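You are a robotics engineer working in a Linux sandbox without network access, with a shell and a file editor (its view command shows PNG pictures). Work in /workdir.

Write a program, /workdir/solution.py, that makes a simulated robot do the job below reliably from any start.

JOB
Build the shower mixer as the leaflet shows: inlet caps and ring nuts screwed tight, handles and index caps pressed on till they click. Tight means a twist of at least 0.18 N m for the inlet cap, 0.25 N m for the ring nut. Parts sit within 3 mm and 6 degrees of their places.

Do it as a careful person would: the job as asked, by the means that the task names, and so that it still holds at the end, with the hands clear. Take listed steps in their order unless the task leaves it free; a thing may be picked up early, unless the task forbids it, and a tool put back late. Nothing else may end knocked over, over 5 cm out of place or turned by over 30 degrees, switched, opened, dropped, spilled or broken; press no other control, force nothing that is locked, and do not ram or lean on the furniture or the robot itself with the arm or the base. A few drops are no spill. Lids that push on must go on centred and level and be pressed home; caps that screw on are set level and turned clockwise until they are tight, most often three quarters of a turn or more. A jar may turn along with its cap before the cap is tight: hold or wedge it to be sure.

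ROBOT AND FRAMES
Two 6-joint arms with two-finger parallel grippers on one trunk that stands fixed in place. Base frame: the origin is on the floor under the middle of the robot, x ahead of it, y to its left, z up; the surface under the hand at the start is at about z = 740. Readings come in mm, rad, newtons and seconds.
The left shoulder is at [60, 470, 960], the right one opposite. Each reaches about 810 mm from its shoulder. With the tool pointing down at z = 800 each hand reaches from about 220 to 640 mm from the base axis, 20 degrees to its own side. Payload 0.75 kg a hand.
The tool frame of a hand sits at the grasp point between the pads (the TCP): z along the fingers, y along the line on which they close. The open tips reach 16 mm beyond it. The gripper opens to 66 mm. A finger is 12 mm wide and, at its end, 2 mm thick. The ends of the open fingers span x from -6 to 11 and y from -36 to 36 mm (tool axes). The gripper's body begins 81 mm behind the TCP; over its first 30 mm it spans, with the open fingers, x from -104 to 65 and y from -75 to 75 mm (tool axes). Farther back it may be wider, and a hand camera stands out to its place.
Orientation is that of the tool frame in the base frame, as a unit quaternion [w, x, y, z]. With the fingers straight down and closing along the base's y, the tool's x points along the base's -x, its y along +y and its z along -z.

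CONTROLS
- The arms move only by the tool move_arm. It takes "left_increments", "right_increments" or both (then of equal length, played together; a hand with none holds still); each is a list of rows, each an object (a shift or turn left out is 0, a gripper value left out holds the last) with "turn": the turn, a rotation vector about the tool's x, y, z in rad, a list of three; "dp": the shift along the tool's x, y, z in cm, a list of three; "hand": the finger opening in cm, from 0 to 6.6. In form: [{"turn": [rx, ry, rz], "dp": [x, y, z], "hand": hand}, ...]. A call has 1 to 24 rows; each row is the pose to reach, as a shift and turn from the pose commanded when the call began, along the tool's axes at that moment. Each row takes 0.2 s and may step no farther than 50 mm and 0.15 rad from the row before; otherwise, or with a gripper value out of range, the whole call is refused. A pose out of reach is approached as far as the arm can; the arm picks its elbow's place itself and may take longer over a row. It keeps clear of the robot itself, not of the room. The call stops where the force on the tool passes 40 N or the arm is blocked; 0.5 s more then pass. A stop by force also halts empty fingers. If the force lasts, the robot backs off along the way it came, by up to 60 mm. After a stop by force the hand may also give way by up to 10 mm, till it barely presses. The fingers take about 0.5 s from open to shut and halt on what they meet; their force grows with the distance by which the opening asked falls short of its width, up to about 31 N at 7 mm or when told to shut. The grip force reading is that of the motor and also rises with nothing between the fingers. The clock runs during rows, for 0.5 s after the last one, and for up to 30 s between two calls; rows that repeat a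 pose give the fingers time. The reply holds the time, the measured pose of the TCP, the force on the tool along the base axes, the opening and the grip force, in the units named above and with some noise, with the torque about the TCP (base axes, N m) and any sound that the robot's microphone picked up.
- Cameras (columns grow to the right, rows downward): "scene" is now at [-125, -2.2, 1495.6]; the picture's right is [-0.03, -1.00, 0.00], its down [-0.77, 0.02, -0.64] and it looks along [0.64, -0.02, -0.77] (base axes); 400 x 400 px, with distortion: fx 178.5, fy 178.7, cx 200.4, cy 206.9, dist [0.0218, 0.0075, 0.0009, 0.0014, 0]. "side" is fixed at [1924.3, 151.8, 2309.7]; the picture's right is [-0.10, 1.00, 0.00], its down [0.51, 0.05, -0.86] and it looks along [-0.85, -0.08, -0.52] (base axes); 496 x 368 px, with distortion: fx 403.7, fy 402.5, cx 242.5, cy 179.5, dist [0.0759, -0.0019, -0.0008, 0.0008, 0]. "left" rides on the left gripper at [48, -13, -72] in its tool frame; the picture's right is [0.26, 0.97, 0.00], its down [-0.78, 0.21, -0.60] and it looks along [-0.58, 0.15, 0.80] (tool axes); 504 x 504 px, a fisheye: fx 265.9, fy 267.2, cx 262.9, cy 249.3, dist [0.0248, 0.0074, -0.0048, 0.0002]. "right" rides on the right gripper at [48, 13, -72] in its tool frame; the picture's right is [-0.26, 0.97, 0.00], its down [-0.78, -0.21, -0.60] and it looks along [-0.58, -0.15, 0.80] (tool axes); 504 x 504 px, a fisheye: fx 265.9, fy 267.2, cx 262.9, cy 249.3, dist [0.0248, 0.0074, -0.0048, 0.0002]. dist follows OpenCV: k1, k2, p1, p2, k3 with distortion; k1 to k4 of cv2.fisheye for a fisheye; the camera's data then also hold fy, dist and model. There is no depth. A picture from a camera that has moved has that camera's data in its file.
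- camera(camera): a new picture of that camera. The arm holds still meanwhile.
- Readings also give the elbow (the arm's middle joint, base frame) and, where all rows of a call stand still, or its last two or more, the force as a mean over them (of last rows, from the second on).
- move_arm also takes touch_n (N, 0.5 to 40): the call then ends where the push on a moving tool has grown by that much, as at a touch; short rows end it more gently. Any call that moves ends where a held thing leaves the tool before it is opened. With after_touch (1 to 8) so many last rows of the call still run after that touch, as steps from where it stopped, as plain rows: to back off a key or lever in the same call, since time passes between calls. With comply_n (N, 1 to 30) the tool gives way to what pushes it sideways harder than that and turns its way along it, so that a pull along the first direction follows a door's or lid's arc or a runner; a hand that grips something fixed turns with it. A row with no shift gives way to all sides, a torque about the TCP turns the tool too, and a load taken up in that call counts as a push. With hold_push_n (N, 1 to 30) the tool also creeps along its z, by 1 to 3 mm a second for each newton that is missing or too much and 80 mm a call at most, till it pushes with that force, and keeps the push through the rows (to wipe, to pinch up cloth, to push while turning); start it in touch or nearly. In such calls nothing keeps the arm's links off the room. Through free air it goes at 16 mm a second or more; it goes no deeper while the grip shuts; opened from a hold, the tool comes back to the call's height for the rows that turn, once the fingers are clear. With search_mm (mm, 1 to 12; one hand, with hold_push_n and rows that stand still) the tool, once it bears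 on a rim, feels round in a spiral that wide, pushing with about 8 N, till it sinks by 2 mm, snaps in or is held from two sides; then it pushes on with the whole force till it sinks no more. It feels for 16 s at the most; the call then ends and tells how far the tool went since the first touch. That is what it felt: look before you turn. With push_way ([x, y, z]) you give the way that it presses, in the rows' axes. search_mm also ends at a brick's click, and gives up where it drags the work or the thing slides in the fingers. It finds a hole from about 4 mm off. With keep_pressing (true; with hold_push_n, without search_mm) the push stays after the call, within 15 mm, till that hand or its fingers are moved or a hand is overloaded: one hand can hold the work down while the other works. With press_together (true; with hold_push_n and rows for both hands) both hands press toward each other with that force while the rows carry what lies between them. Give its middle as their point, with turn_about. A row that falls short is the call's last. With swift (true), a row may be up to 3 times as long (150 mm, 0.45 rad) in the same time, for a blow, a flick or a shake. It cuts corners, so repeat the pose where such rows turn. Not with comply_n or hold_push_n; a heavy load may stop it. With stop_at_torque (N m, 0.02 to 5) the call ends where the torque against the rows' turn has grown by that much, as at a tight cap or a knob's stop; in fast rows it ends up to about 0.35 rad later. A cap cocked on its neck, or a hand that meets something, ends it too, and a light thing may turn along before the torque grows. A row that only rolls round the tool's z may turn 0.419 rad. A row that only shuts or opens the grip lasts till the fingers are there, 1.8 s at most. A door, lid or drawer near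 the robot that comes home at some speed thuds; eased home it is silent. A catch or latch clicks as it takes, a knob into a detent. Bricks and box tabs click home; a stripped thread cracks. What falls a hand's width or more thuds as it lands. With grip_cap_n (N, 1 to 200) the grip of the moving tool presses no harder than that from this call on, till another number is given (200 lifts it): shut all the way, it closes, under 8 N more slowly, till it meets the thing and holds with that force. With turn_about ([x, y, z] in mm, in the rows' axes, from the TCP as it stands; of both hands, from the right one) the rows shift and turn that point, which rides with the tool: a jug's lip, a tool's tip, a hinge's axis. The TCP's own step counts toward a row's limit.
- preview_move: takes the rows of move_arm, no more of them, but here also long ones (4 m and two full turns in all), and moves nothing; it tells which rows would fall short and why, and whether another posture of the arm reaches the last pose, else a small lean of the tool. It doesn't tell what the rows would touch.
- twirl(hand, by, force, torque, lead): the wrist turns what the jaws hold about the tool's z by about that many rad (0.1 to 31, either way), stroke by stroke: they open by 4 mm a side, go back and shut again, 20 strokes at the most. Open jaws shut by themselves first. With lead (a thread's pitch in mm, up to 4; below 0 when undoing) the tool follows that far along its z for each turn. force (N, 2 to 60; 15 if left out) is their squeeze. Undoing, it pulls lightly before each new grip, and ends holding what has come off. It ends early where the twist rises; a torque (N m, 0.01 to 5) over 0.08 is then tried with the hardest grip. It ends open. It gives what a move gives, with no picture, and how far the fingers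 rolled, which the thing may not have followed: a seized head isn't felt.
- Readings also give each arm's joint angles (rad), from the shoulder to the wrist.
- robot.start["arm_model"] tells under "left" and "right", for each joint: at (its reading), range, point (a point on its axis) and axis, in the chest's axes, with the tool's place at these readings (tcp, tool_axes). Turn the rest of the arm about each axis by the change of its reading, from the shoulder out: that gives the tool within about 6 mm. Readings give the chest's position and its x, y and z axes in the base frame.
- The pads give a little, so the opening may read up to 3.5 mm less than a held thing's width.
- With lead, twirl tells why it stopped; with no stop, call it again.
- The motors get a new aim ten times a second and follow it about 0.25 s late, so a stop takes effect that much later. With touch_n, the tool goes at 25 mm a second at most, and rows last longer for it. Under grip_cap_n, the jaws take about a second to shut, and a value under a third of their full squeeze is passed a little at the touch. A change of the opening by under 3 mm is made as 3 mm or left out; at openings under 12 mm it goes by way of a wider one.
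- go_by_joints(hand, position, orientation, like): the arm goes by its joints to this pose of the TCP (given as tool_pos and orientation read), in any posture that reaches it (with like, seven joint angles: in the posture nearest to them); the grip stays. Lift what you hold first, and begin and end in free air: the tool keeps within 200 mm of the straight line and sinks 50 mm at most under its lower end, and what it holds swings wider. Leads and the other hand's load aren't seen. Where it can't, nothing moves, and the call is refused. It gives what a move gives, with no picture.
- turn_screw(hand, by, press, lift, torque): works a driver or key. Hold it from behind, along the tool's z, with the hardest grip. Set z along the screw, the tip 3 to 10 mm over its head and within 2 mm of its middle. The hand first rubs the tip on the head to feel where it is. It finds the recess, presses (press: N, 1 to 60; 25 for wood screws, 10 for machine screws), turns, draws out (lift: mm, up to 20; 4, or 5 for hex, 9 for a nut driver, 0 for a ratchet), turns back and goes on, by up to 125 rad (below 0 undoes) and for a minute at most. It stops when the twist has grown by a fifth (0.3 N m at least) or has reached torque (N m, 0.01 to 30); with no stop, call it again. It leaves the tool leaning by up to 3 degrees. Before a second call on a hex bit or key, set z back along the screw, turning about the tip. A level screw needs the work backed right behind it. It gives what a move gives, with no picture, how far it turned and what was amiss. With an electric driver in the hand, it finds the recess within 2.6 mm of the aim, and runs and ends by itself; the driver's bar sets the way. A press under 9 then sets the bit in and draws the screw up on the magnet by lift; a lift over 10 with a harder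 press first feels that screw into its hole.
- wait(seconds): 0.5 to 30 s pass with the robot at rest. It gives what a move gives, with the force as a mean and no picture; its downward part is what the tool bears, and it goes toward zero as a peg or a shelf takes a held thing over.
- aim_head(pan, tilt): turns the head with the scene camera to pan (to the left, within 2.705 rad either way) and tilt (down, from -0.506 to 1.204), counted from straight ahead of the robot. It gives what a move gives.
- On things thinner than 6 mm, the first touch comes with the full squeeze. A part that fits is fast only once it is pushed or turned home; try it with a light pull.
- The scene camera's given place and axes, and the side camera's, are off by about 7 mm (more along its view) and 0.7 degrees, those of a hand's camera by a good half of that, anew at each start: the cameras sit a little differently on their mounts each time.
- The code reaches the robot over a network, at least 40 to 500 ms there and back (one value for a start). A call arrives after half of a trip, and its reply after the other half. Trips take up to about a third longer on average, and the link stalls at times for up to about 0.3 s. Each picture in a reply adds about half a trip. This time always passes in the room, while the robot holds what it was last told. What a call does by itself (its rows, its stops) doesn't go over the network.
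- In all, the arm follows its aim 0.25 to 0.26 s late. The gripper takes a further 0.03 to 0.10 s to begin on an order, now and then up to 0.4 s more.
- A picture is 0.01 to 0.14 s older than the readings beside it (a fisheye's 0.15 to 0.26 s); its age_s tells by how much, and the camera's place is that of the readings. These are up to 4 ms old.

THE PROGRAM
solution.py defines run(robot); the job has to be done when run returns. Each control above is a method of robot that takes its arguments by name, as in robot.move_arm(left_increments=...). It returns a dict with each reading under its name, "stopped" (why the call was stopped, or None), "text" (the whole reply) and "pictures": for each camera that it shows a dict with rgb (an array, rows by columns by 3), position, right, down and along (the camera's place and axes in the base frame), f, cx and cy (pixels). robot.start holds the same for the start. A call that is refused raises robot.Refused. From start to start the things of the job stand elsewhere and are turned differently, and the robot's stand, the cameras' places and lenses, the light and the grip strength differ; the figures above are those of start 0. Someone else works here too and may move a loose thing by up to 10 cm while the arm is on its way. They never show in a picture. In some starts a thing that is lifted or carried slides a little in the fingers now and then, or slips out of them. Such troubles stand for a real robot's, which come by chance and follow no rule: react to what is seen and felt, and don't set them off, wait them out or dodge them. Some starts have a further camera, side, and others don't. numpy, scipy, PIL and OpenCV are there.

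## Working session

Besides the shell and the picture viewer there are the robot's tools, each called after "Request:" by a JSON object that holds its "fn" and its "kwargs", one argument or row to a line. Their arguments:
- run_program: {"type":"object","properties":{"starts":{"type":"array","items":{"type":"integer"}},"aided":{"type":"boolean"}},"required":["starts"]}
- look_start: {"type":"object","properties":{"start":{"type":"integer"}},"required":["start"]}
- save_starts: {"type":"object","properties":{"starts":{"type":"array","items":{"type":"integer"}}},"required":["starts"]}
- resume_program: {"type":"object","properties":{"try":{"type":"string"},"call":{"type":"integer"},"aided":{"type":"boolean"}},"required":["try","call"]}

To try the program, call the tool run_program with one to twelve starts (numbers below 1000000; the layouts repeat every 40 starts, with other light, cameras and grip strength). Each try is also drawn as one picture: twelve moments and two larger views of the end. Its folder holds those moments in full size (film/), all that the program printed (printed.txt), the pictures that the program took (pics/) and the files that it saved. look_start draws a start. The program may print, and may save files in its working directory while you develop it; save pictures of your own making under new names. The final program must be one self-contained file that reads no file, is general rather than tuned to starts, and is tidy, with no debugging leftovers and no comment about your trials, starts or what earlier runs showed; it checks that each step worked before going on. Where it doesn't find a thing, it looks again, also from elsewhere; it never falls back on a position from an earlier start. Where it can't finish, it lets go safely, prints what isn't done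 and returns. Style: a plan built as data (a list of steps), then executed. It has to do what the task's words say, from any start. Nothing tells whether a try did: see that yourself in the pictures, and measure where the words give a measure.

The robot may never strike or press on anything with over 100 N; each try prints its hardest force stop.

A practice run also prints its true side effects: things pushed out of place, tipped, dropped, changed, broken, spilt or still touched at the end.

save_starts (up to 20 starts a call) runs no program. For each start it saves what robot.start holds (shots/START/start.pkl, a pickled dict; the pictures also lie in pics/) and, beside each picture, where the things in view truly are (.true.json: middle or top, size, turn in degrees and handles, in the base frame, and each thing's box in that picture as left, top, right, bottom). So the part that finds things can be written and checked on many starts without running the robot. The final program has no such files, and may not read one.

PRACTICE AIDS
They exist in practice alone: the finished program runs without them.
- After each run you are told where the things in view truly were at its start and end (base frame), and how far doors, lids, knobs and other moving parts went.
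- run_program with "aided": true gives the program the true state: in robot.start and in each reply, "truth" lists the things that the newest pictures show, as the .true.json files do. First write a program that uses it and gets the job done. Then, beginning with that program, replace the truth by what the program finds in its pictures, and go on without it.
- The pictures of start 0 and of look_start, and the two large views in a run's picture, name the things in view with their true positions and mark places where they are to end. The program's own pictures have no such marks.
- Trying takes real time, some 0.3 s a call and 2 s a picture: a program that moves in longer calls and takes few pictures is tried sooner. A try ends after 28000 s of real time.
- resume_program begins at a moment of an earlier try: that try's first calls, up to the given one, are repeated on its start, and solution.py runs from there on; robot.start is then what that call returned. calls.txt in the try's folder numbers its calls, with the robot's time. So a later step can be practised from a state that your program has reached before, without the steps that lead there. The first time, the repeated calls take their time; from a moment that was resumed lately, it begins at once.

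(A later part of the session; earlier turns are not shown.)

```bash
cd /workdir; cat src/c_view.py src/d_models.py
```

```text
# ---------------------------------------------------------------- pictures

Fit = namedtuple("Fit", "pose info support count")


class View:
    """One picture with its lens. Poses handed to it are those of a thing in the camera's frame."""

    def __init__(self, picture, white=None):
        self.f = np.array([picture["f"], picture.get("fy", picture["f"])])
        self.c = np.array([picture["cx"], picture["cy"]])
        self.dist = np.array(picture.get("dist", [0] * 5), float)
        self.fisheye = picture.get("model") == "fisheye"
        axes = np.array([picture["right"], picture["down"], picture["along"]]).T
        self.given = pose(nearest_rotation(axes), picture["position"])
        self.raw = np.asarray(picture["rgb"])
        self.blind = np.zeros(self.raw.shape[:2], np.uint8)
        if self.fisheye:
            v, u = np.mgrid[:self.raw.shape[0], :self.raw.shape[1]]
            self.blind[np.hypot(u - self.c[0], v - self.c[1]) > 1.02 * self.f[0]] = 1
        self.white = self.find_white() if white is None else white
        self.rgb = cv2.GaussianBlur((self.raw / self.white).astype(np.float32), (0, 0), 0.6)
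        self.in_front = []

    def find_white(self):
        """The colour of the bare table: the commonest tint among bright, nearly grey pixels."""
        px = self.raw[::3, ::3].reshape(-1, 3).astype(float) + 1
        tint = np.log(px[:, [0, 2]] / px[:, 1:2])
        ok = (px[:, 1] > 90) & (px.max(1) < 252) & (np.abs(tint).max(1) < 0.2)
        if ok.sum() < 50:
            return np.full(3, 200.0)
        mid = np.median(tint[ok], 0)
        for width in (0.12, 0.08, 0.05):
            near = ok & (norm(tint - mid) < width)
            mid = tint[near].mean(0) if near.any() else mid
        return 200 * np.exp([mid[0], 0, mid[1]])

    @cached_property
    def tints(self):
        """For each pixel and each stuff, how much the pixel has that stuff's colour."""
        logs = np.log(self.rgb + 0.04)
        a, b = logs[..., 0] - logs[..., 1], logs[..., 1] - logs[..., 2]
        maps = np.zeros((*a.shape, len(TINT)), np.float32)
        maps[..., BRASS] = ramp(b, 0.2, 0.45) * ramp(a, -0.05, 0.05) * ramp(b - a, -0.15, 0.05)
        maps[..., RED] = ramp(a, 0.25, 0.5) * ramp(a - b, 0.1, 0.3)
        maps[..., BLUE] = ramp(-a - b, 0.45, 0.7)
        maps[..., GREY] = 1 - maps.max(-1)
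        maps[..., GLARE] = ramp(self.raw[..., :2].min(-1), 230.0, 248.0)
        return maps

    @cached_property
    def edges(self):
        """For each pixel and each of eight directions, how sharp an edge passes near it."""
        gx, gy = (cv2.Sobel(self.rgb, cv2.CV_32F, k, 1 - k) / 8 for k in (1, 0))
        xx, yy, xy = dot(gx, gx), dot(gy, gy), dot(gx, gy)
        size = np.sqrt((xx + yy) / 3) / (0.25 + cv2.blur(self.rgb.mean(-1), (7, 7)))
        size = np.maximum(size - 0.5 * cv2.blur(size, (9, 9)), 0) * (self.blind == 0)
        angle, sharp = np.arctan2(2 * xy, xx - yy), size ** 2 / (size ** 2 + 0.015 ** 2)
        return np.dstack([cv2.dilate((sharp * ramp(np.cos(angle - k * math.pi / 4), 0.5, 0.85)).astype(np.float32),
                                     np.ones((3, 3))) for k in range(8)])

    def project(self, X):
        k = self.dist
        if self.fisheye:
            r = np.hypot(X[..., 0], X[..., 1]) + 1e-9
            a = np.arctan2(r, X[..., 2])
            s = a * a
            scale = a * (1 + s * (k[0] + s * (k[1] + s * (k[2] + s * k[3])))) / r
            return X[..., :2] * scale[..., None] * self.f + self.c
        xy = X[..., :2] / np.maximum(X[..., 2:], 1e-6)
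        s = dot(xy, xy)[..., None]
        skew = 2 * k[[2, 3]] * xy.prod(-1)[..., None] + k[[3, 2]] * (s + 2 * xy * xy)
        return (xy * (1 + s * (k[0] + s * k[1])) + skew) * self.f + self.c

    def rays(self, uv):
        goal = np.asarray(uv, float)
        xy = (goal - self.c) / self.f
        for _ in range(6):
            a = norm(xy)[..., None] + 1e-9
            ray = np.concatenate([xy * np.sin(a) / a, np.cos(a)] if self.fisheye else [xy, a * 0 + 1], -1)
            xy = xy + (goal - self.project(ray)) / self.f
        return unit(ray)

    def clear(self, uv):
        """Which pixel places lie in the picture and not behind the hand."""
        h, w = self.blind.shape
        u, v = np.rint(uv[..., 0]).astype(int), np.rint(uv[..., 1]).astype(int)
        inside = (u > 2) & (v > 2) & (u < w - 3) & (v < h - 3)
        return inside & (self.blind[np.clip(v, 0, h - 1), np.clip(u, 0, w - 1)] == 0)

    def outline(self, shape, T):
        """The edges of a shape that this picture should show, with their normals in the picture."""
        X, out, weight, inner, outer, ids = shape.contour(inv(T)[:3, 3])
        Xc = apply(T, X)
        uv = self.project(Xc)
        n = unit(self.project(apply(T, X + 0.1 * out)) - uv)
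        ok = self.clear(uv) & (Xc[:, 2] > 5)
        for other, To in self.in_front:
            if other is not shape:
                for side in (-2.5, 2.5):
                    ray = self.rays(uv + side * n) @ To[:3, :3]
                    ok &= other.cast(inv(To)[:3, 3], ray)[0] > norm(Xc)
        return X[ok], uv[ok], n[ok], weight[ok], inner[ok], outer[ok], ids[ok]

    def strength(self, uv, n, inner, outer, offsets):
        """How strongly each sample's kind of edge shows at offsets along its normal."""
        along = np.c_[-n[:, 1], n[:, 0]][:, None]
        at = uv[:, None] + offsets[None, :, None] * n[:, None]
        step = 0.7 * n[:, None]
        g = sum(sample(self.rgb, at + s * along - step) - sample(self.rgb, at + s * along + step) for s in (-1, 1)) / 2.8
        level = sample(self.rgb, at).mean(-1).mean(-1, keepdims=True)
        tint = TINT[inner] - TINT[np.maximum(outer, 0)]
        coloured = (norm(tint) > 0.3)[:, None]
        grey = g.mean(-1)
        plain = np.where((outer == BORE)[:, None], np.maximum(grey, -0.4 * grey), 0.8 * norm(g) / 1.732)
        plain = np.where((inner == DARK)[:, None] & (outer != DARK)[:, None], np.maximum(-grey, 0), plain)
        value = np.where(coloured, 1.3 * np.maximum(dot(g, unit(tint)[:, None]), 0), plain)
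        return value / (0.25 + level) * self.clear(at)

    def peaks(self, shape, T, reach):
        """For each edge sample, the places along its normal where the picture has an edge."""
        X, uv, n, weight, inner, outer, ids = self.outline(shape, T)
        offsets = np.arange(-reach, reach + 0.1, 0.5)
        s = self.strength(uv, n, inner, outer, offsets)
        a, b, c = s[:, :-2], s[:, 1:-1], s[:, 2:]
        top = (b > a) & (b >= c) & (a > 0) & (c > 0)
        place = offsets[1:-1] + 0.25 * (a - c) / np.minimum(a - 2 * b + c, -1e-9) * top
        height = np.where(top, b * b / (b * b + 0.03 ** 2), 0) * (0.6 + 0.4 * b / (b.max(1, keepdims=True) + 1e-9))
        return X, uv, n, weight, ids, place, height

    def fit(self, shape, T, prior, scales=(3, 2, 1.2, 0.8), centre=None):
        """Move a shape till its edges lie on those of the picture.

        prior is the information matrix, in the shape's frame, of its pose about centre."""
        centre = T if centre is None else centre
        info, support, count = np.zeros((6, 6)), 0.0, 0
        for scale in scales:
            X, uv, n, weight, ids, place, height = self.peaks(shape, T, math.ceil(2.5 * scale + 1))
            count = len(X)
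            if count < 8:
                return Fit(T, np.zeros((6, 6)), 0.0, count)
            slope = np.stack([dot(self.project(apply(T, X + 0.01 * e)) - uv, n) / 0.01 for e in np.eye(3)], 1)
            J = np.hstack([slope, np.cross(X, slope)])
            d, off = np.zeros(6), twist(inv(centre) @ T)
            for _ in range(5):
                miss = place - (J @ d)[:, None]
                vote = height * np.exp(-0.5 * (miss / scale) ** 2)
                best = vote.argmax(1)[:, None]
                vote, miss = np.take_along_axis(vote, best, 1)[:, 0], np.take_along_axis(miss, best, 1)[:, 0]
                w = weight * vote / (2 * max(scale, 0.8)) ** 2
                info = J.T @ (J * w[:, None])
                d = d + np.linalg.solve(info + prior, J.T @ (w * miss) - prior @ (off + d))
            T = T @ nudge(d)
            support = float(weight @ vote / weight.sum())
        return Fit(T, info, support, count)


def loose(shift, turn):
    """The information matrix of a pose known to these standard deviations."""
    return np.diag(np.r_[np.ones(3) * shift, np.ones(3) * turn] ** -2.0)



# ---------------------------------------------------------------- the things of the job

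TABLE, TRAY = 740.0, 744.0
TOWER_X, TOWER_TOP, NECK_Y, NECK_TOP = 42.0, 58.0, 47.0, 40.15


def body_shape():
    """Origin under the middle of the base plate, x from the red tower to the blue one."""
    s = Shape()
    s.block((-87.5, -63.6, 0), (87.5, 63.6, 6.2), GREY, 0, 0.6, 0.6, 0)
    s.block((-66, -21.9, 3), (66, 21.9, 34.05), BRASS, 3, 0.7, 0, 0)
    s.block((-14.1, -60.7, 3), (14.1, 60.7, 29.8), BRASS, 3, 0.7, 0, 0)
    s.blocks.append((66, -8, 10, 82, 8, 26, BRASS))
    for way, stuff, bore in ((-1, RED, 12.9), (1, BLUE, 10.95)):
        s.patch(*sorted((way * 35.4, way * 61.25)), -40, -28.1, 6.2, stuff, 1.0)
        at = (way * TOWER_X, 0)
        s.rod(at, 24.35, 31, 37.15, BRASS, 0.4, top=0.7, sides=0, foot=0.5)
        s.rod(at, 16.3, 37.15, TOWER_TOP, BRASS, 0.8, top=0.01, foot=0, seam=0.5)
        s.hole(at, bore, TOWER_TOP, 0.5, BRASS, 1.0)
        at = (0, way * NECK_Y)
        s.rod(at, 10.1, 29.8, NECK_TOP, BRASS, 0.8, top=0.01, foot=0, seam=0.3)
        s.hole(at, 7.0, NECK_TOP, 0.5, BRASS, 1.0)
        s.blocks.append((-10, min(way * 60, way * 77), 6, 10, max(way * 60, way * 77), 26, BRASS))
    return s


def turned(*rods, hole=None):
    """A round part, origin under its foot: rods as (radius, top, stuff, options) from the foot up."""
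    s, z = Shape(), 0.0
    for radius, top, stuff, options in rods:
        s.rod((0, 0), radius, z, top, stuff, **options)
        z = top
    if hole:
        s.hole((0, 0), hole, z, 0.2, rods[-1][2], 1.0)
    return s


def cartridge_shape(radius, spindle, metal, colour):
    return turned((radius, 20, metal, dict(top=0.6)), (radius, 28.1, colour, dict(top=0, foot=0)),
                  (radius, 28.2, metal, dict(top=0.6, foot=0)), (6.95, 42.8, colour, dict(fillet=0.3, top=0.2)),
                  (spindle, 60.3, BRASS, dict(fillet=0.3, top=0.3, foot=0.7)))


def handle_shape(colour):
    return turned((20, 18.6, CHROME, dict(top=0, sides=0.3, foot=0.3)), (20, 25.4, colour, dict(fillet=1, top=0.1)),
                  (8, 30.3, CHROME, dict(fillet=0.5, top=0.3, sides=0.3, foot=0.1)))


def plate_shape():
    s = Shape()
    s.block((-76, -29, 0), (76, 29, 10), CHROME, 0, 1.0, 1.0, 0.2)
    for way in (-1, 1):
        s.hole((way * TOWER_X, 0), 23.2, 10, 0, CHROME, 1.0)
    return s


def hole_shape():
    s = Shape()
    s.hole((0, 0), 23.2, 10, 0, CHROME, 1.0)
    return s


BODY, PLATE_HOLE = body_shape(), hole_shape()
STRAINER = turned((6.5, 22, GREY, dict(fillet=0.2, top=1)))
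CAP = turned((13.8, 20.2, BRASS, dict(fillet=0.4, top=0.4)))
NUT = turned((19.2, 15.8, BRASS, dict(fillet=0.4, top=0.4)), hole=7.5)
SLEEVE = turned((25, 16, CHROME, dict(fillet=0.4, top=1, sides=0.3, foot=0.3)),
                (22.5, 36, CHROME, dict(fillet=0.4, top=1, sides=0.3, foot=0, seam=0.6)), hole=20.2)
PLATE = "cover plate"

# The fingers hold a part where it is width wide, with their tips at the height hold above its foot.
# rank weighs its match against that of other kinds at the same place.
Kind = namedtuple("Kind", "shape radius height width hold rank side")
KINDS = {
    "mesh strainer": Kind(STRAINER, 6.5, 22, 13, 14.5, 0.6, "left"),
    "inlet cap": Kind(CAP, 14, 20.2, 27.6, 7, 1, "left"),
    "red cartridge": Kind(cartridge_shape(12.5, 4.8, BRASS, RED), 12.5, 60.3, 14, 34.5, 1.35, "left"),
    "blue cartridge": Kind(cartridge_shape(10.6, 3.8, GREY, BLUE), 10.6, 60.3, 14, 34.5, 1.35, "left"),
    "ring nut": Kind(NUT, 19.5, 15.8, 38.4, 5.5, 1.1, "left"),
    "chrome sleeve": Kind(SLEEVE, 25, 36, 45, 22, 1, "right"),
    PLATE: Kind(plate_shape(), 29, 10, 58, 3, 1.1, "right"),
    "red handle": Kind(handle_shape(RED), 20, 30.3, 40, 10, 1.1, "right"),
    "blue handle": Kind(handle_shape(BLUE), 20, 30.3, 40, 10, 1.1, "right"),
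    "red index cap": Kind(turned((12, 10.6, RED, dict(fillet=1, top=0.2))), 12, 10.6, 24, 3.5, 1, "right"),
    "blue index cap": Kind(turned((12, 10.6, BLUE, dict(fillet=1, top=0.2))), 12, 10.6, 24, 3.5, 1, "right"),
}

# How a part goes on: the heights of its foot where it meets the rim, where it comes to rest and where
# it is home; the radius of the fit; the tilt with which it is set on and how far it then slides toward
# its low side (pegs) or away from it (sockets); the twist that makes it tight.
Join = namedtuple("Join", "rim rest home radius tilt slide twist", defaults=[0.0])
JOINS = {
    "mesh strainer": Join(NECK_TOP, 28, 28, 6.5, 0.14, 2.5),
    "inlet cap": Join(NECK_TOP, 37, 33, 10, 0.12, -2.5, 0.18),
    "red cartridge": Join(TOWER_TOP, 30, 30, 12.5, 0.11, 2.5),
    "blue cartridge": Join(TOWER_TOP, 30, 30, 10.6, 0.11, 2.5),
    "ring nut": Join(TOWER_TOP, 51, 47, 16.5, 0.07, -1.5, 0.25),
    "chrome sleeve": Join(63, 36.5, 36.5, 20, 0.09, -2.5),
    PLATE: Join(72.5, 52.5, 52.5, 23, 0.08, -2.5),
    "red handle": Join(90.3, 74.5, 73.5, 4.5, 0.14, -2),
    "blue handle": Join(90.3, 74.5, 73.5, 4.5, 0.14, -2),
    "red index cap": Join(103.8, 100, 99, 8, 0.12, -2),
    "blue index cap": Join(103.8, 100, 99, 8, 0.12, -2),
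}

# A finger, in tool axes with y counted outward from its tip: three straight edges that show
# against the table, each with its outward direction, and the corners of its three convex pieces.
FINGER_EDGES = [((6.4, 0, 16), (-0.2, 0, 16), (0, -1, 1)),
                ((-2.3, 0.2, 14), (-24.9, 6.43, -48), (-1, -1, 0)),
                ((8.5, 3.3, 13.7), (17.34, 22.0, -30), (1, 1, 0.5))]
FINGER_PIECES = [[(7.8, 0, 16), (-1.6, 0, 16), (8, 2.35, 16), (19, 5.7, -38.8), (19, 25.8, -38.8), (-27, 7.2, -54)],
                 [(x, y, z) for x, z in ((19, -38.8), (24.7, -44), (27.3, -48.7), (27, -53), (24.4, -56.5), (18, -60))
                  for y in (7.3, 27.2)] + [(-25, 7.6, -57)],
                 [(x, y, z) for x in (18.5, -20) for y in (8, 27.2) for z in (-58, -80)]]


def finger_shape(gap, eye):
    s = Shape()
    for way in (-1, 1):
        for edge in FINGER_EDGES:
            a, b, out = np.array(edge) * [1, way, 1]
            a, b = a + EY * way * gap / 2, b + EY * way * gap / 2
            s.line(a, b, unit(eye - a), unit(out), 0, DARK, 1, 1, 3, 1.5)
    return s


def finger_mask(view, mount, gap):
    """The pixels of a hand's picture that its own fingers and palm cover."""
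    mask = np.zeros(view.blind.shape, np.uint8)
    steps = np.linspace(0, 1, 9)[:, None]
    for way in (-1, 1):
        for piece in FINGER_PIECES:
            corners = apply(inv(mount), (np.array(piece) + EY * gap / 2) * [1, way, 1])
            for face in ConvexHull(corners).simplices:
                rim = np.vstack([corners[face[k - 1]] * (1 - steps) + corners[face[k]] * steps for k in range(3)])
                cv2.fillPoly(mask, [np.rint(view.project(rim)).astype(np.int32)], 1)
    mask[int(view.c[1] + 0.55 * view.f[1]):] = 1
    return cv2.dilate(mask, cv2.getStructuringElement(cv2.MORPH_ELLIPSE, (5, 5)))


def finger_clearance(T, gap, sightings):
    """How near the fingers, opened to a gap at a pose, come to any of these parts."""
    tip, root = np.array(FINGER_PIECES[0]).reshape(2, 3, 3)
    points = np.vstack([np.linspace(a, b, 12) for a in tip for b in root] + FINGER_PIECES[1:]) + EY * gap / 2
    points = apply(T, np.vstack([points, points * [1, -1, 1]]))
    nearest = 50.0
    for s in sightings:
        low = points[points[:, 2] < s.pose[2, 3] + KINDS[s.name].height + 6]
        for *centre, radius in footprint(s):
            nearest = (norm(low[:, :2] - centre) - radius).min(initial=nearest)
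    return nearest
```

```bash
cd /workdir; cat src/e_arm.py src/f_search.py
```

```text
# ---------------------------------------------------------------- arms

JOINTS = [0, 1, 3, 4, 5, 6]
UNROLLED = np.array([1, 1, 1, 1, 1, 0])
DOWN = np.diag([-1.0, 1.0, -1.0])
OPEN = 66.0
REACH = 550.0


class Trouble(Exception):
    """Something did not go as it should; the message says what."""


class Chain:
    """The kinematics of one arm as its motors read."""

    def __init__(self, start, side):
        model = start["arm_model"][side]
        chest = pose(nearest_rotation(np.array(start["chest axes"]).T), start["chest position"])
        self.rest = np.array(model["at"])[JOINTS]
        self.low, self.high = (np.array(model["range"])[JOINTS] + [0.04, -0.04]).T
        self.points = apply(chest, np.array(model["point"])[JOINTS])
        self.axes = unit(np.array(model["axis"])[JOINTS] @ chest[:3, :3].T)
        self.tool = chest @ pose(nearest_rotation(np.array(model["tool_axes"]).T), model["tcp"])

    def forward(self, q):
        """The tool's pose, and its shift and turn along the base axes for each joint."""
        T, axes, points = np.eye(4), [], []
        for axis, point, angle in zip(self.axes, self.points, q - self.rest):
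            axes.append(T[:3, :3] @ axis)
            points.append(apply(T, point))
            R = rot(axis * angle)
            T = T @ pose(R, point - R @ point)
        T = T @ self.tool
        return T, np.vstack([np.cross(axes, T[:3, 3] - points).T, np.array(axes).T])

    def solve(self, goal, q):
        """The joint angles near q that reach a pose, or None."""
        weight = np.repeat([1, 200], 3)
        for _ in range(50):
            T, J = self.forward(q)
            miss, J = between(T, goal) * weight, J * weight[:, None]
            if np.abs(miss).max() < 0.01:
                return q
            step = np.linalg.solve(J.T @ J + 4 * np.eye(6), J.T @ miss)
            q = q + step * min(1, 0.3 / np.abs(step).max())
            q = np.r_[np.clip(q, self.low, self.high)[:5], wrap(q[5])]
        return None


def between(a, b):
    """The shift and turn from pose a to pose b along the base axes."""
    return np.r_[b[:3, 3] - a[:3, 3], rotvec(b[:3, :3] @ a[:3, :3].T)]


class Arm:
    """One arm with its hand and camera.

    The motors' readings are off by an angle at each joint. A Kalman filter learns these angles, the
    height and lean of the arm's mount and the body's place from pictures of the body; all poses
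    that go in and out are true ones. Friction makes each joint trail its aim, which is made up for."""

    def __init__(self, robot, side):
        self.robot, self.side = robot, side
        self.way = 1 if side == "left" else -1
        self.chain = Chain(robot.start, side)
        self.shoulder = self.chain.points[1]
        self.state = np.zeros(12)
        self.doubt = np.diag(np.array([.01, .025, .025, .06, .035, .06, 3, .004, .004, 100, 100, 1]) ** 2)
        self.trail = np.array([[-4, -26, -7, -3, -4, -5], [3, 10, 5, 2, 4, 6]]) / 1000
        self.heading = np.ones(6, int)
        self.clicked = self.adrift = False
        self.take(robot.start)
        self.aim = self.q.copy()
        self.commanded = self.chain.forward(self.aim)[0]
        self.mount = inv(self.commanded) @ View(robot.start["pictures"][side]).given
        self.white = None

    # readings

    def take(self, reply):
        self.stopped = reply.get("stopped")
        self.clicked |= bool(re.search("heard:.*(snap|click)", reply.get("text", "")))
        self.gap = reply[self.side + "_finger_gap"]
        self.force = np.array(reply[self.side + "_force"], float)
        self.moment = np.array(reply[self.side + "_moment"], float)
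        q = np.array(reply[self.side + "_joint angles"])[JOINTS]
        read = pose(quat_matrix(reply[self.side + "_orientation"]), reply[self.side + "_tool_pos"])
        T, J = self.chain.forward(q)
        weight = np.repeat([0.08, 0.001], 3) ** -2.0
        self.q = q + np.linalg.solve(J.T * weight @ J + np.eye(6) / 0.0007 ** 2, J.T * weight @ between(T, read))

    @staticmethod
    def footing(state):
        return pose(None, (400, 0, TABLE + state[6])) @ pose(rot([*state[7:9], 0])) @ pose(None, (-400, 0, -TABLE))

    def place(self, q, state=None):
        state = self.state if state is None else state
        return self.footing(state) @ self.chain.forward(q + state[:6])[0]

    @property
    def tool(self):
        return self.place(self.q)

    def joints_for(self, T, near=None):
        offsets = self.state[:6]
        q = self.chain.solve(inv(self.footing(self.state)) @ T, (self.q if near is None else near) + offsets)
        if q is None or (q - offsets < self.chain.low - 0.03).any() or (q - offsets > self.chain.high + 0.03).any():
            return None
        return q - offsets

    def bearing(self, p):
        return math.atan2(p[1] - self.shoulder[1], p[0] - self.shoulder[0])

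    def stretch(self, T):
        """How far the wrist is from the shoulder with the tool at this pose."""
        return norm(apply(T, (0, 0, -200)) - self.shoulder)

    def over(self, p, swing=0.0, back=0.0, reach=REACH, lean=0.0):
        """The tool pointing at a point from this far back, swung round from the arm's own bearing and
        leaning about its closing axis no more than its reach asks for."""
        upright = pose(rot(EZ * (self.bearing(p) + swing)) @ DOWN, p)
        for angle in np.arange(lean, 1.0, 0.02):
            T = upright @ pose(rot(-EY * angle * np.sign(math.cos(swing)))) @ pose(None, -EZ * back)
            if self.stretch(T) < reach:
                break
        return T

    # motion

    def play(self, aims, hand=None, **options):
        """One call of move_arm through these joint aims; hand is one opening or one for each aim."""
        back = inv(self.commanded)
        poses = [self.chain.forward(q)[0] for q in aims]
        rows = [{"dp": (d[:3] / 10).tolist(), "turn": d[3:].tolist()} for d in (twist(back @ T) for T in poses)]
        if hand is not None:
            for row, gap in zip(rows, np.broadcast_to(hand, len(rows))):
                row["hand"] = float(np.clip(gap, 0, OPEN)) / 10
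        return self.send(rows, aims[-1], **options)

    def send(self, rows, aim, **options):
        self.take(self.robot.move_arm(**{self.side + "_increments": rows}, **options))
        self.adrift |= bool(self.stopped)
        self.aim = (self.q if self.stopped else aim).copy()
        self.commanded = self.chain.forward(self.aim)[0]
        return not self.stopped

    def roll_to(self, angle):
        """Turn the last joint alone to an angle."""
        while abs(angle - self.aim[5]) > 0.01:
            by = np.clip(angle - self.aim[5], -2.9, 2.9)
            n = math.ceil(abs(by) / 0.4)
            self.heading[5] = by > 0
            if not self.send([{"turn": [0, 0, -by * (k + 1) / n]} for k in range(n)], self.aim + by * (1 - UNROLLED)):
                raise Trouble(f"the {self.side} wrist was stopped: {self.stopped}")

    def resync(self):
        """A stop leaves the commanded pose unknown; a move by joints, in free air, makes it known again."""
        if self.adrift:
            aim = self.q + self.trail.mean(0)
            T = self.chain.forward(aim)[0]
            self.take(self.robot.go_by_joints(hand=self.side, position=T[:3, 3].tolist(), like=np.insert(aim, 2, 0).tolist(),
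                                              orientation=Rotation.from_matrix(T[:3, :3]).as_quat()[[3, 0, 1, 2]].tolist()))
            self.aim, self.commanded, self.adrift = aim, T, bool(self.stopped)

    def ahead(self, q, change):
        """The aim that brings the joints to q when they come there by this change."""
        self.heading = np.where(np.abs(change) > 2e-4, change > 0, self.heading).astype(int)
        return q + self.trail[self.heading, range(6)]

    def route(self, goals, step, turn):
        """Joint angles along straight lines through the goals, or None where they are out of reach."""
        path = [self.q]
        for goal in goals:
            start, end = path[-1], self.joints_for(goal, path[-1])
            if end is None:
                return None
            T = self.place(start * UNROLLED)
            d = between(T, self.place(end * UNROLLED))
            n = max(1, math.ceil(max(norm(d[:3]) / step, (norm(d[3:]) + abs(end[5] - start[5])) / turn)))
            for k in np.arange(1, n + 1) / n:
                q = self.joints_for(pose(rot(d[3:] * k) @ T[:3, :3], T[:3, 3] + d[:3] * k), path[-1] * UNROLLED)
                if q is None:
                    return None
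                path.append(np.r_[q[:5], start[5] + k * (end[5] - start[5])])
        return path

    def follow(self, path, hand=None, rest=2, **options):
        """Go along a path of joint angles; tells whether its end was reached without a stop."""
        aims = [self.aim]
        for a, b in zip(path, path[1:]):
            aim = self.ahead(b, b - a)
            d = between(self.chain.forward(aims[-1])[0], self.chain.forward(aim)[0])
            n = math.ceil(max(norm(d[:3]) / 45, norm(d[3:]) / 0.14, 1e-6))
            aims += list(np.linspace(aims[-1], aim, n + 1)[1:])
        aims = aims[1:] + aims[-1:] * rest
        calls = np.array_split(aims, math.ceil(len(aims) / 22))
        return all(self.play(rows, hand, **options) for rows in calls)

    def push(self, *goals, step=3.0, turn=0.12, hand=None):
        """Move through the goals in straight lines; the tool may bear on something."""
        path = self.route(goals, step, turn)
        if path is None:
            raise Trouble(f"the {self.side} arm cannot reach {goals[-1][:3, 3].round()}")
        if not self.follow(path, hand):
            raise Trouble(f"the {self.side} arm was stopped: {self.stopped}")
        return path

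    def go(self, *goals, step=25.0, hand=None):
        """Move through free air, and learn on the way how far the joints trail."""
        path = self.push(*goals, step=step, hand=hand)
        if not self.adrift:
            for j in np.flatnonzero((self.q - path[max(len(path) - 3, 0)]) * (2 * self.heading - 1) > 0.004):
                now = self.trail[self.heading[j], j]
                self.trail[self.heading[j], j] += np.clip(0.35 * (self.aim[j] - self.q[j] - now), -0.004, 0.004)

    def settle(self, goal, across=0.9, along=1.2, tilt=0.02, spin=0.06, point=(0, 0, 16), tries=12):
        """Creep till a point of the tool is where the goal pose has it; returns what is left over."""
        stuck = np.zeros(6)
        scale = np.array([across, across, along, tilt, tilt, spin])
        for left in range(tries, -1, -1):
            T, J = self.chain.forward(self.q + self.state[:6])
            J[:3] += np.cross(J[3:].T, T[:3, :3] @ point).T
            miss = between(self.tool @ pose(None, point), goal @ pose(None, point))
            worst = max(norm(miss[:2]) / across, abs(miss[2]) / along, norm(miss[3:5]) / tilt, abs(miss[5]) / spin)
            if worst < 1 + 0.1 * max(0, tries - left - 4) or not left:
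                log('      settle', tries - left, miss[:3], miss[3:] * 1000)  # DEV
                return miss
            A, b = J / scale[:, None], miss / scale
            step = self.fewest_joints(A, b)
            before, way = self.q, (step > 0).astype(int)
            turned = (way != self.heading) & (step != 0)
            stuck[turned] = 0
            aim = np.where(turned, self.q + 0.75 * self.trail[way, range(6)] + 0.25 * self.trail[1 - way, range(6)],
                           self.aim) + step + np.sign(step) * stuck
            self.heading = np.where(step != 0, way, self.heading)
            if not self.play([(self.aim + aim) / 2, aim]):
                raise Trouble(f"the {self.side} arm was stopped: {self.stopped}")
            stuck = np.where(np.abs(self.q - before) < 0.3 * np.abs(step), stuck + 0.001, 0)

    @staticmethod
    def fewest_joints(A, b):
        """The joint step that best makes up a miss, given that each joint that moves adds scatter."""
        best = (np.inf, None)
        for code in range(1, 64):
            used = [j for j in range(6) if code >> j & 1]
            step = np.zeros(6)
            step[used] = np.linalg.solve(A[:, used].T @ A[:, used], A[:, used].T @ b)
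            cost = ((b - A @ step) ** 2).sum() + (A[:, used] ** 2).sum() * 0.0012 ** 2
            best = min(best, (cost, step), key=lambda pair: pair[0])
        return best[1]

    def shut(self):
        self.play([self.aim] * 4, 0)

    def release(self, gap):
        """Stop pushing or pulling, then open the fingers."""
        easy = self.q + self.trail.mean(0)
        self.play(list(np.linspace(self.aim, easy, 4)[1:]))
        self.play([self.aim] * 2, gap)

    # camera

    def look(self):
        """A picture with the fingers masked and the camera's true pose."""
        view = View(self.robot.camera(camera=self.side)["pictures"][self.side], self.white)
        view.q, view.gap = self.q, self.gap
        view.pose = self.tool @ self.mount
        view.bare = view.blind.copy()
        view.blind |= finger_mask(view, self.mount, self.gap)
        return view

    def find_fingers(self, view):
        """Learn how the camera sits on the hand from where the open fingers show."""
        masked, view.blind = view.blind, view.bare
        fit = view.fit(finger_shape(view.gap, self.mount[:3, 3]), inv(self.mount), loose(5, 0.007),
                       (12, 10, 8, 6, 4, 3, 2, 1.2, 0.8))
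        view.blind = masked
        if fit.support < 0.6:
            return False
        self.mount, self.white = inv(fit.pose), view.white
        view.pose = self.place(view.q) @ self.mount
        view.blind = view.bare | finger_mask(view, self.mount, view.gap)
        return True

    def body_seen(self, q, state):
        return inv(self.place(q, state) @ self.mount) @ flat_pose(*state[9:11], TABLE, state[11])

    def forget_body(self, T):
        self.state[9:] = *T[:2, 3], yaw_of(T)
        self.doubt[9:], self.doubt[:, 9:] = 0, 0
        self.doubt[9:, 9:] = np.diag([50.0, 50.0, 0.5]) ** 2

    def calibrate(self, view, fit):
        """One update of the filter from a fit of the body; returns how surprising it was."""
        noise = np.linalg.inv(fit.info + loose(20, 0.2)) + np.linalg.inv(loose(0.25, 0.0015))
        state, tiny = self.state, np.r_[[1e-5] * 6, 1e-2, 1e-5, 1e-5, 1e-2, 1e-2, 1e-5]
        for _ in range(3):
            miss = twist(inv(fit.pose) @ self.body_seen(view.q, state))
            H = np.array([twist(inv(fit.pose) @ self.body_seen(view.q, state + d)) - miss for d in np.diag(tiny)]).T / tiny
            spread = np.linalg.inv(H @ self.doubt @ H.T + noise)
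            news = H @ (state - self.state) - miss
            state = self.state + self.doubt @ H.T @ spread @ news
        surprise = float(news @ spread @ news)
        if surprise < 40:
            self.state, self.doubt = state, self.doubt - self.doubt @ H.T @ spread @ H @ self.doubt
            view.pose = self.place(view.q) @ self.mount
        return surprise


# ---------------------------------------------------------------- finding things

def lookup(view, maps, uv, layers):
    """The maps' values at pixel places, each from its own layer, and which of them are in plain view."""
    h, w = view.blind.shape
    u, v = np.clip(uv[..., 0] + 0.5, 0, w - 1).astype(int), np.clip(uv[..., 1] + 0.5, 0, h - 1).astype(int)
    seen = view.clear(uv)
    return maps[v, u, layers] * seen, seen


def brass_pattern(view, T):
    """Points of the body that should look like brass from this camera (+1), and points that should not."""
    eye = apply(inv(T), view.pose[:3, 3])
    grid = square_grid(np.arange(-100, 101, 8.0), np.arange(-96, 97, 8.0)) + EZ * 25
    depth, stuff = BODY.cast(eye, unit(grid - eye))
    brass = stuff == BRASS
    return np.where(brass[:, None], eye + unit(grid - eye) * depth[:, None], grid), np.where(brass, 1, -0.7) / brass.sum()


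def match_brass(view, T, span, step, turns, lifts=(0,)):
    """The poses near T, best first, at which the body would cover the brass in the picture."""
    shifts = square_grid(*[np.arange(-span, span + 1, step)] * 2)
    found = []
    for turn in turns:
        for lift in lifts:
            guess = T @ flat_pose(0, 0, lift, turn)
            X, weight = brass_pattern(view, guess)
            uv = view.project(apply(inv(view.pose), apply(guess, X) + shifts[:, None]))
            value, seen = lookup(view, view.tints, uv, BRASS)
            score = value @ weight
            found.append((score.max(), moved(guess, shifts[score.argmax()])))
    return sorted(found, key=lambda pair: -pair[0])


def labels_agree(view, T):
    """Positive where the body's red and blue labels show in their places, negative where they are swapped."""
    spots = square_grid(np.linspace(38, 58, 6), np.linspace(-38, -30, 3)) + EZ * 6.2
    total = 0.0
    for flip in (1, -1):
        for way, stuff in ((-1, RED), (1, BLUE)):
            uv = view.project(apply(T, spots * [way * flip, flip, 1]))
            total += flip * lookup(view, view.tints, uv, stuff)[0].mean()
    return total


def search_body(view):
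    """A fit of the bare body anywhere on the table in this picture, or None."""
    xs, ys = np.arange(200, 760, 6.0), np.arange(-500, 500, 6.0)
    grid = square_grid(xs, ys) + EZ * (TABLE + 30)
    brass = lookup(view, view.tints, view.project(apply(inv(view.pose), grid)), BRASS)[0].reshape(len(xs), len(ys))
    mass = cv2.GaussianBlur(brass, (0, 0), 6).ravel()
    for _ in range(3):
        at = grid[mass.argmax()]
        if mass.max() < 0.2:
            break
        mass[norm(grid - at) < 110] = 0
        rough = match_brass(view, flat_pose(*at[:2], TABLE), 30, 6, np.arange(0, math.pi, 0.17))
        fits = []
        for _, T in rough[:2]:
            T = match_brass(view, T, 12, 3, (-0.08, 0, 0.08), (-14, 0, 14))[0][1]
            fits.append(view.fit(BODY, inv(view.pose) @ T, loose(15, 0.07), (5, 4, 3, 3, 2, 2, 1.2, 0.8, 0.8)))
            fits.append(view.fit(BODY, fits[-1].pose @ flat_pose(0, 0, 0, math.pi), loose(15, 0.07), (2, 1.2, 0.8, 0.8)))
        fit = max(fits, key=lambda f: f.support + 0.2 * labels_agree(view, f.pose))
        if fit.support > 0.4 and fit.count > 200:
            return fit
    return None


def pattern(view, shape, T, most):
    """What a shape at a pose should look like: edge points with their directions and weights, and
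    pairs of points across its edges with the stuff that should show at each."""
    eye = apply(inv(T), view.pose[:3, 3])
    X, out, weight, _, _, _ = shape.contour(eye)
    some = np.unique(np.linspace(0, len(X) - 1, most).astype(int))
    X, out, weight = X[some], out[some], weight[some]
    to_camera = inv(view.pose) @ T
    n = view.project(apply(to_camera, X + 0.1 * out)) - view.project(apply(to_camera, X))
    layer = np.rint(np.arctan2(n[:, 1], n[:, 0]) * 8 / math.pi).astype(int) % 8
    pairs = np.stack([np.vstack([X - 2 * out, X + 2 * out]), np.vstack([X + 2 * out, X - 2 * out])])
    return X, layer, weight, pairs, np.array([shape.cast(eye, unit(P - eye))[1] for P in pairs])


def scan(view, shape, T, shifts, most=90):
    """How well a shape matches the picture at these shifts from a pose."""
    X, layer, weight, pairs, stuff = pattern(view, shape, T, most)
    to_camera = inv(view.pose)
    shifts = (shifts @ to_camera[:3, :3].T)[:, None].astype(np.float32)

    def at(points):
        return view.project(apply(to_camera @ T, points).astype(np.float32) + shifts)

    value, seen = lookup(view, view.edges, at(X), layer)
    score = value @ weight / np.maximum(seen @ weight, 0.6 * weight.sum())
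    coloured, grey = np.isin(stuff[0], (BRASS, RED, BLUE)) & (stuff[0] != stuff[1]), stuff[0] == GREY
    if coloured.sum() > most / 10:
        uv, colour = at(pairs[0, coloured]), stuff[0, coloured]
        inside, seen = lookup(view, view.tints, uv, colour)
        inside = np.maximum(inside, lookup(view, view.tints, uv, GLARE)[0] * (colour == BRASS))
        outside, also = lookup(view, view.tints, at(pairs[1, coloured]), colour)
        both = seen & also
        score = (score + ((inside - outside) * both).sum(1) / np.maximum(both.sum(1), 0.6 * len(colour))) / 2
    elif grey.any():
        score = score * lookup(view, view.tints, at(pairs[0, grey]), GREY)[0].mean(1)
    return score


Sighting = namedtuple("Sighting", "score name pose")
TILE = square_grid(*[np.arange(-29, 30, 2.0)] * 2)


def sweep(view, shape, poses):
    """Where a shape matches best on the tiles round these poses, as (score, pose), best first."""
    found = []
    for T in poses:
        shifts = TILE[np.argsort(-scan(view, shape, T, TILE, 24))[:60]]
        score = scan(view, shape, T, shifts)
        while score.max() > 0.3:
            best = shifts[score.argmax()]
            found.append((score.max(), moved(T, best)))
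            score[norm(shifts - best) < 12] = 0
    return sorted(found, key=lambda pair: -pair[0])


def refits(view, shape, T, offsets, turn):
    """Fits of a shape that may have been shifted by these offsets and turned by up to an angle."""
    tiles = [moved(T, shift) @ flat_pose(0, 0, 0, yaw)
             for shift in square_grid(offsets, offsets) for yaw in np.arange(-turn, turn + 0.01, 0.04)]
    return [view.fit(shape, inv(view.pose) @ guess, loose([4, 4, 2], [0.004, 0.004, 0.04]), (5, 4, 3, 2, 1.2, 0.8, 0.8))
            for _, guess in sweep(view, shape, tiles)[:6]]


def pin_down(view, name, T, span=3):
    """The best match of a part within a small span of a pose."""
    shifts = square_grid(*[np.arange(-span, span + 1.0)] * 2)
    found = []
    for turn in np.arange(-3, 4) * 0.015 if name == PLATE else [0.0]:
        guess = T @ flat_pose(0, 0, 0, turn)
        score = scan(view, KINDS[name].shape, guess, shifts)
        found.append(Sighting(score.max(), name, moved(guess, shifts[score.argmax()])))
    return max(found, key=lambda s: s.score)


def spot_parts(view, names):
    """The parts of these kinds that stand in a picture, each place explained by its best match only."""
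    centres = square_grid(np.arange(230, 720, 60.0), np.arange(-630, 631, 60.0)) + EZ * (TRAY - 1)
    seen = apply(inv(view.pose), centres)
    tiles = [pose(None, c) for c in centres[(norm(seen) < 2 * (view.pose[2, 3] - TABLE)) & (unit(seen)[:, 2] > 0.5)]]
    found = []
    for name in names:
        shape = KINDS[name].shape
        if name != PLATE:
            found += [pin_down(view, name, T) for _, T in sweep(view, shape, tiles)[:8]]
            continue
        for _, T in sweep(view, PLATE_HOLE, tiles)[:6]:
            ways = [T @ flat_pose(0, 0, 0, yaw) @ flat_pose(TOWER_X, 0, 0) for yaw in np.arange(0, 6.28, 0.04)]
            found.append(pin_down(view, name, max(ways, key=lambda P: scan(view, shape, P, np.zeros((1, 3)))[0])))
    kept = []
    for s in apart([s for s in found if s.score > 0.45]):
        eye = view.pose[:3, 3]
        rays = unit(apply(s.pose, square_grid([-4, 4], [-4, 4]) + EZ * 15) - eye)
        covered = any(KINDS[k.name].shape.cast(apply(inv(k.pose), eye), rays @ k.pose[:3, :3])[1].max() >= 0 for k in kept)
        if s.name != "mesh strainer" or not covered:
            kept.append(s)
    return kept


def footprint(sighting):
    """Discs that cover a part as seen from above, as rows of x, y and radius."""
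    along = (-47, 0, 47) if sighting.name == PLATE else (0,)
    return np.array([(*apply(sighting.pose, (x, 0, 0))[:2], KINDS[sighting.name].radius) for x in along])


def apart(sightings):
    """The sightings, best first, without those that stand where a better one does."""
    kept = []
    for s in sorted(sightings, key=lambda s: -s.score * KINDS[s.name].rank):
        a = footprint(s)[:, None]
        if not any((norm(a[..., :2] - b[:, :2]) < a[..., 2] + b[:, 2] - 2).any() for b in map(footprint, kept)):
            kept.append(s)
    return kept


def fit_held(view, mount, name, held):
    """The pose in the hand of a part that was last known at held, and may have slid or swung since."""
    kind = KINDS[name]
    lever = np.eye(6)
    lever[0, 4], lever[1, 3] = kind.hold, -kind.hold
    prior = lever.T @ loose(1.5, [0.03, 0.03, 0.03 if name == PLATE else 0.001]) @ lever
    tool, pivot = view.pose @ inv(mount), pose(None, apply(held, (0, 0, kind.hold + 3)))
    shifts = square_grid(np.arange(-6, 6.1, 0.75), np.arange(-6, 10.1, 0.75))[:, [0, 2, 1]]
    found = []
    for pitch in np.arange(-6, 7) * 0.06:
        guess = pivot @ pose(rot(EY * pitch)) @ inv(pivot) @ held
        score = scan(view, kind.shape, tool @ guess, shifts @ tool[:3, :3].T)
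        found.append((score.max(), moved(guess, shifts[score.argmax()])))
    guesses = [guess for _, guess in sorted(found, key=lambda pair: -pair[0])[:3]]
    stayed = view.fit(kind.shape, inv(mount) @ held, prior, (4, 3, 2, 1.5, 1, 1))
    slid = max((view.fit(kind.shape, inv(mount) @ guess, prior, (2, 1.5, 1, 1)) for guess in guesses), key=lambda f: f.support)
    return slid if slid.support > 1.25 * stayed.support else stayed
```

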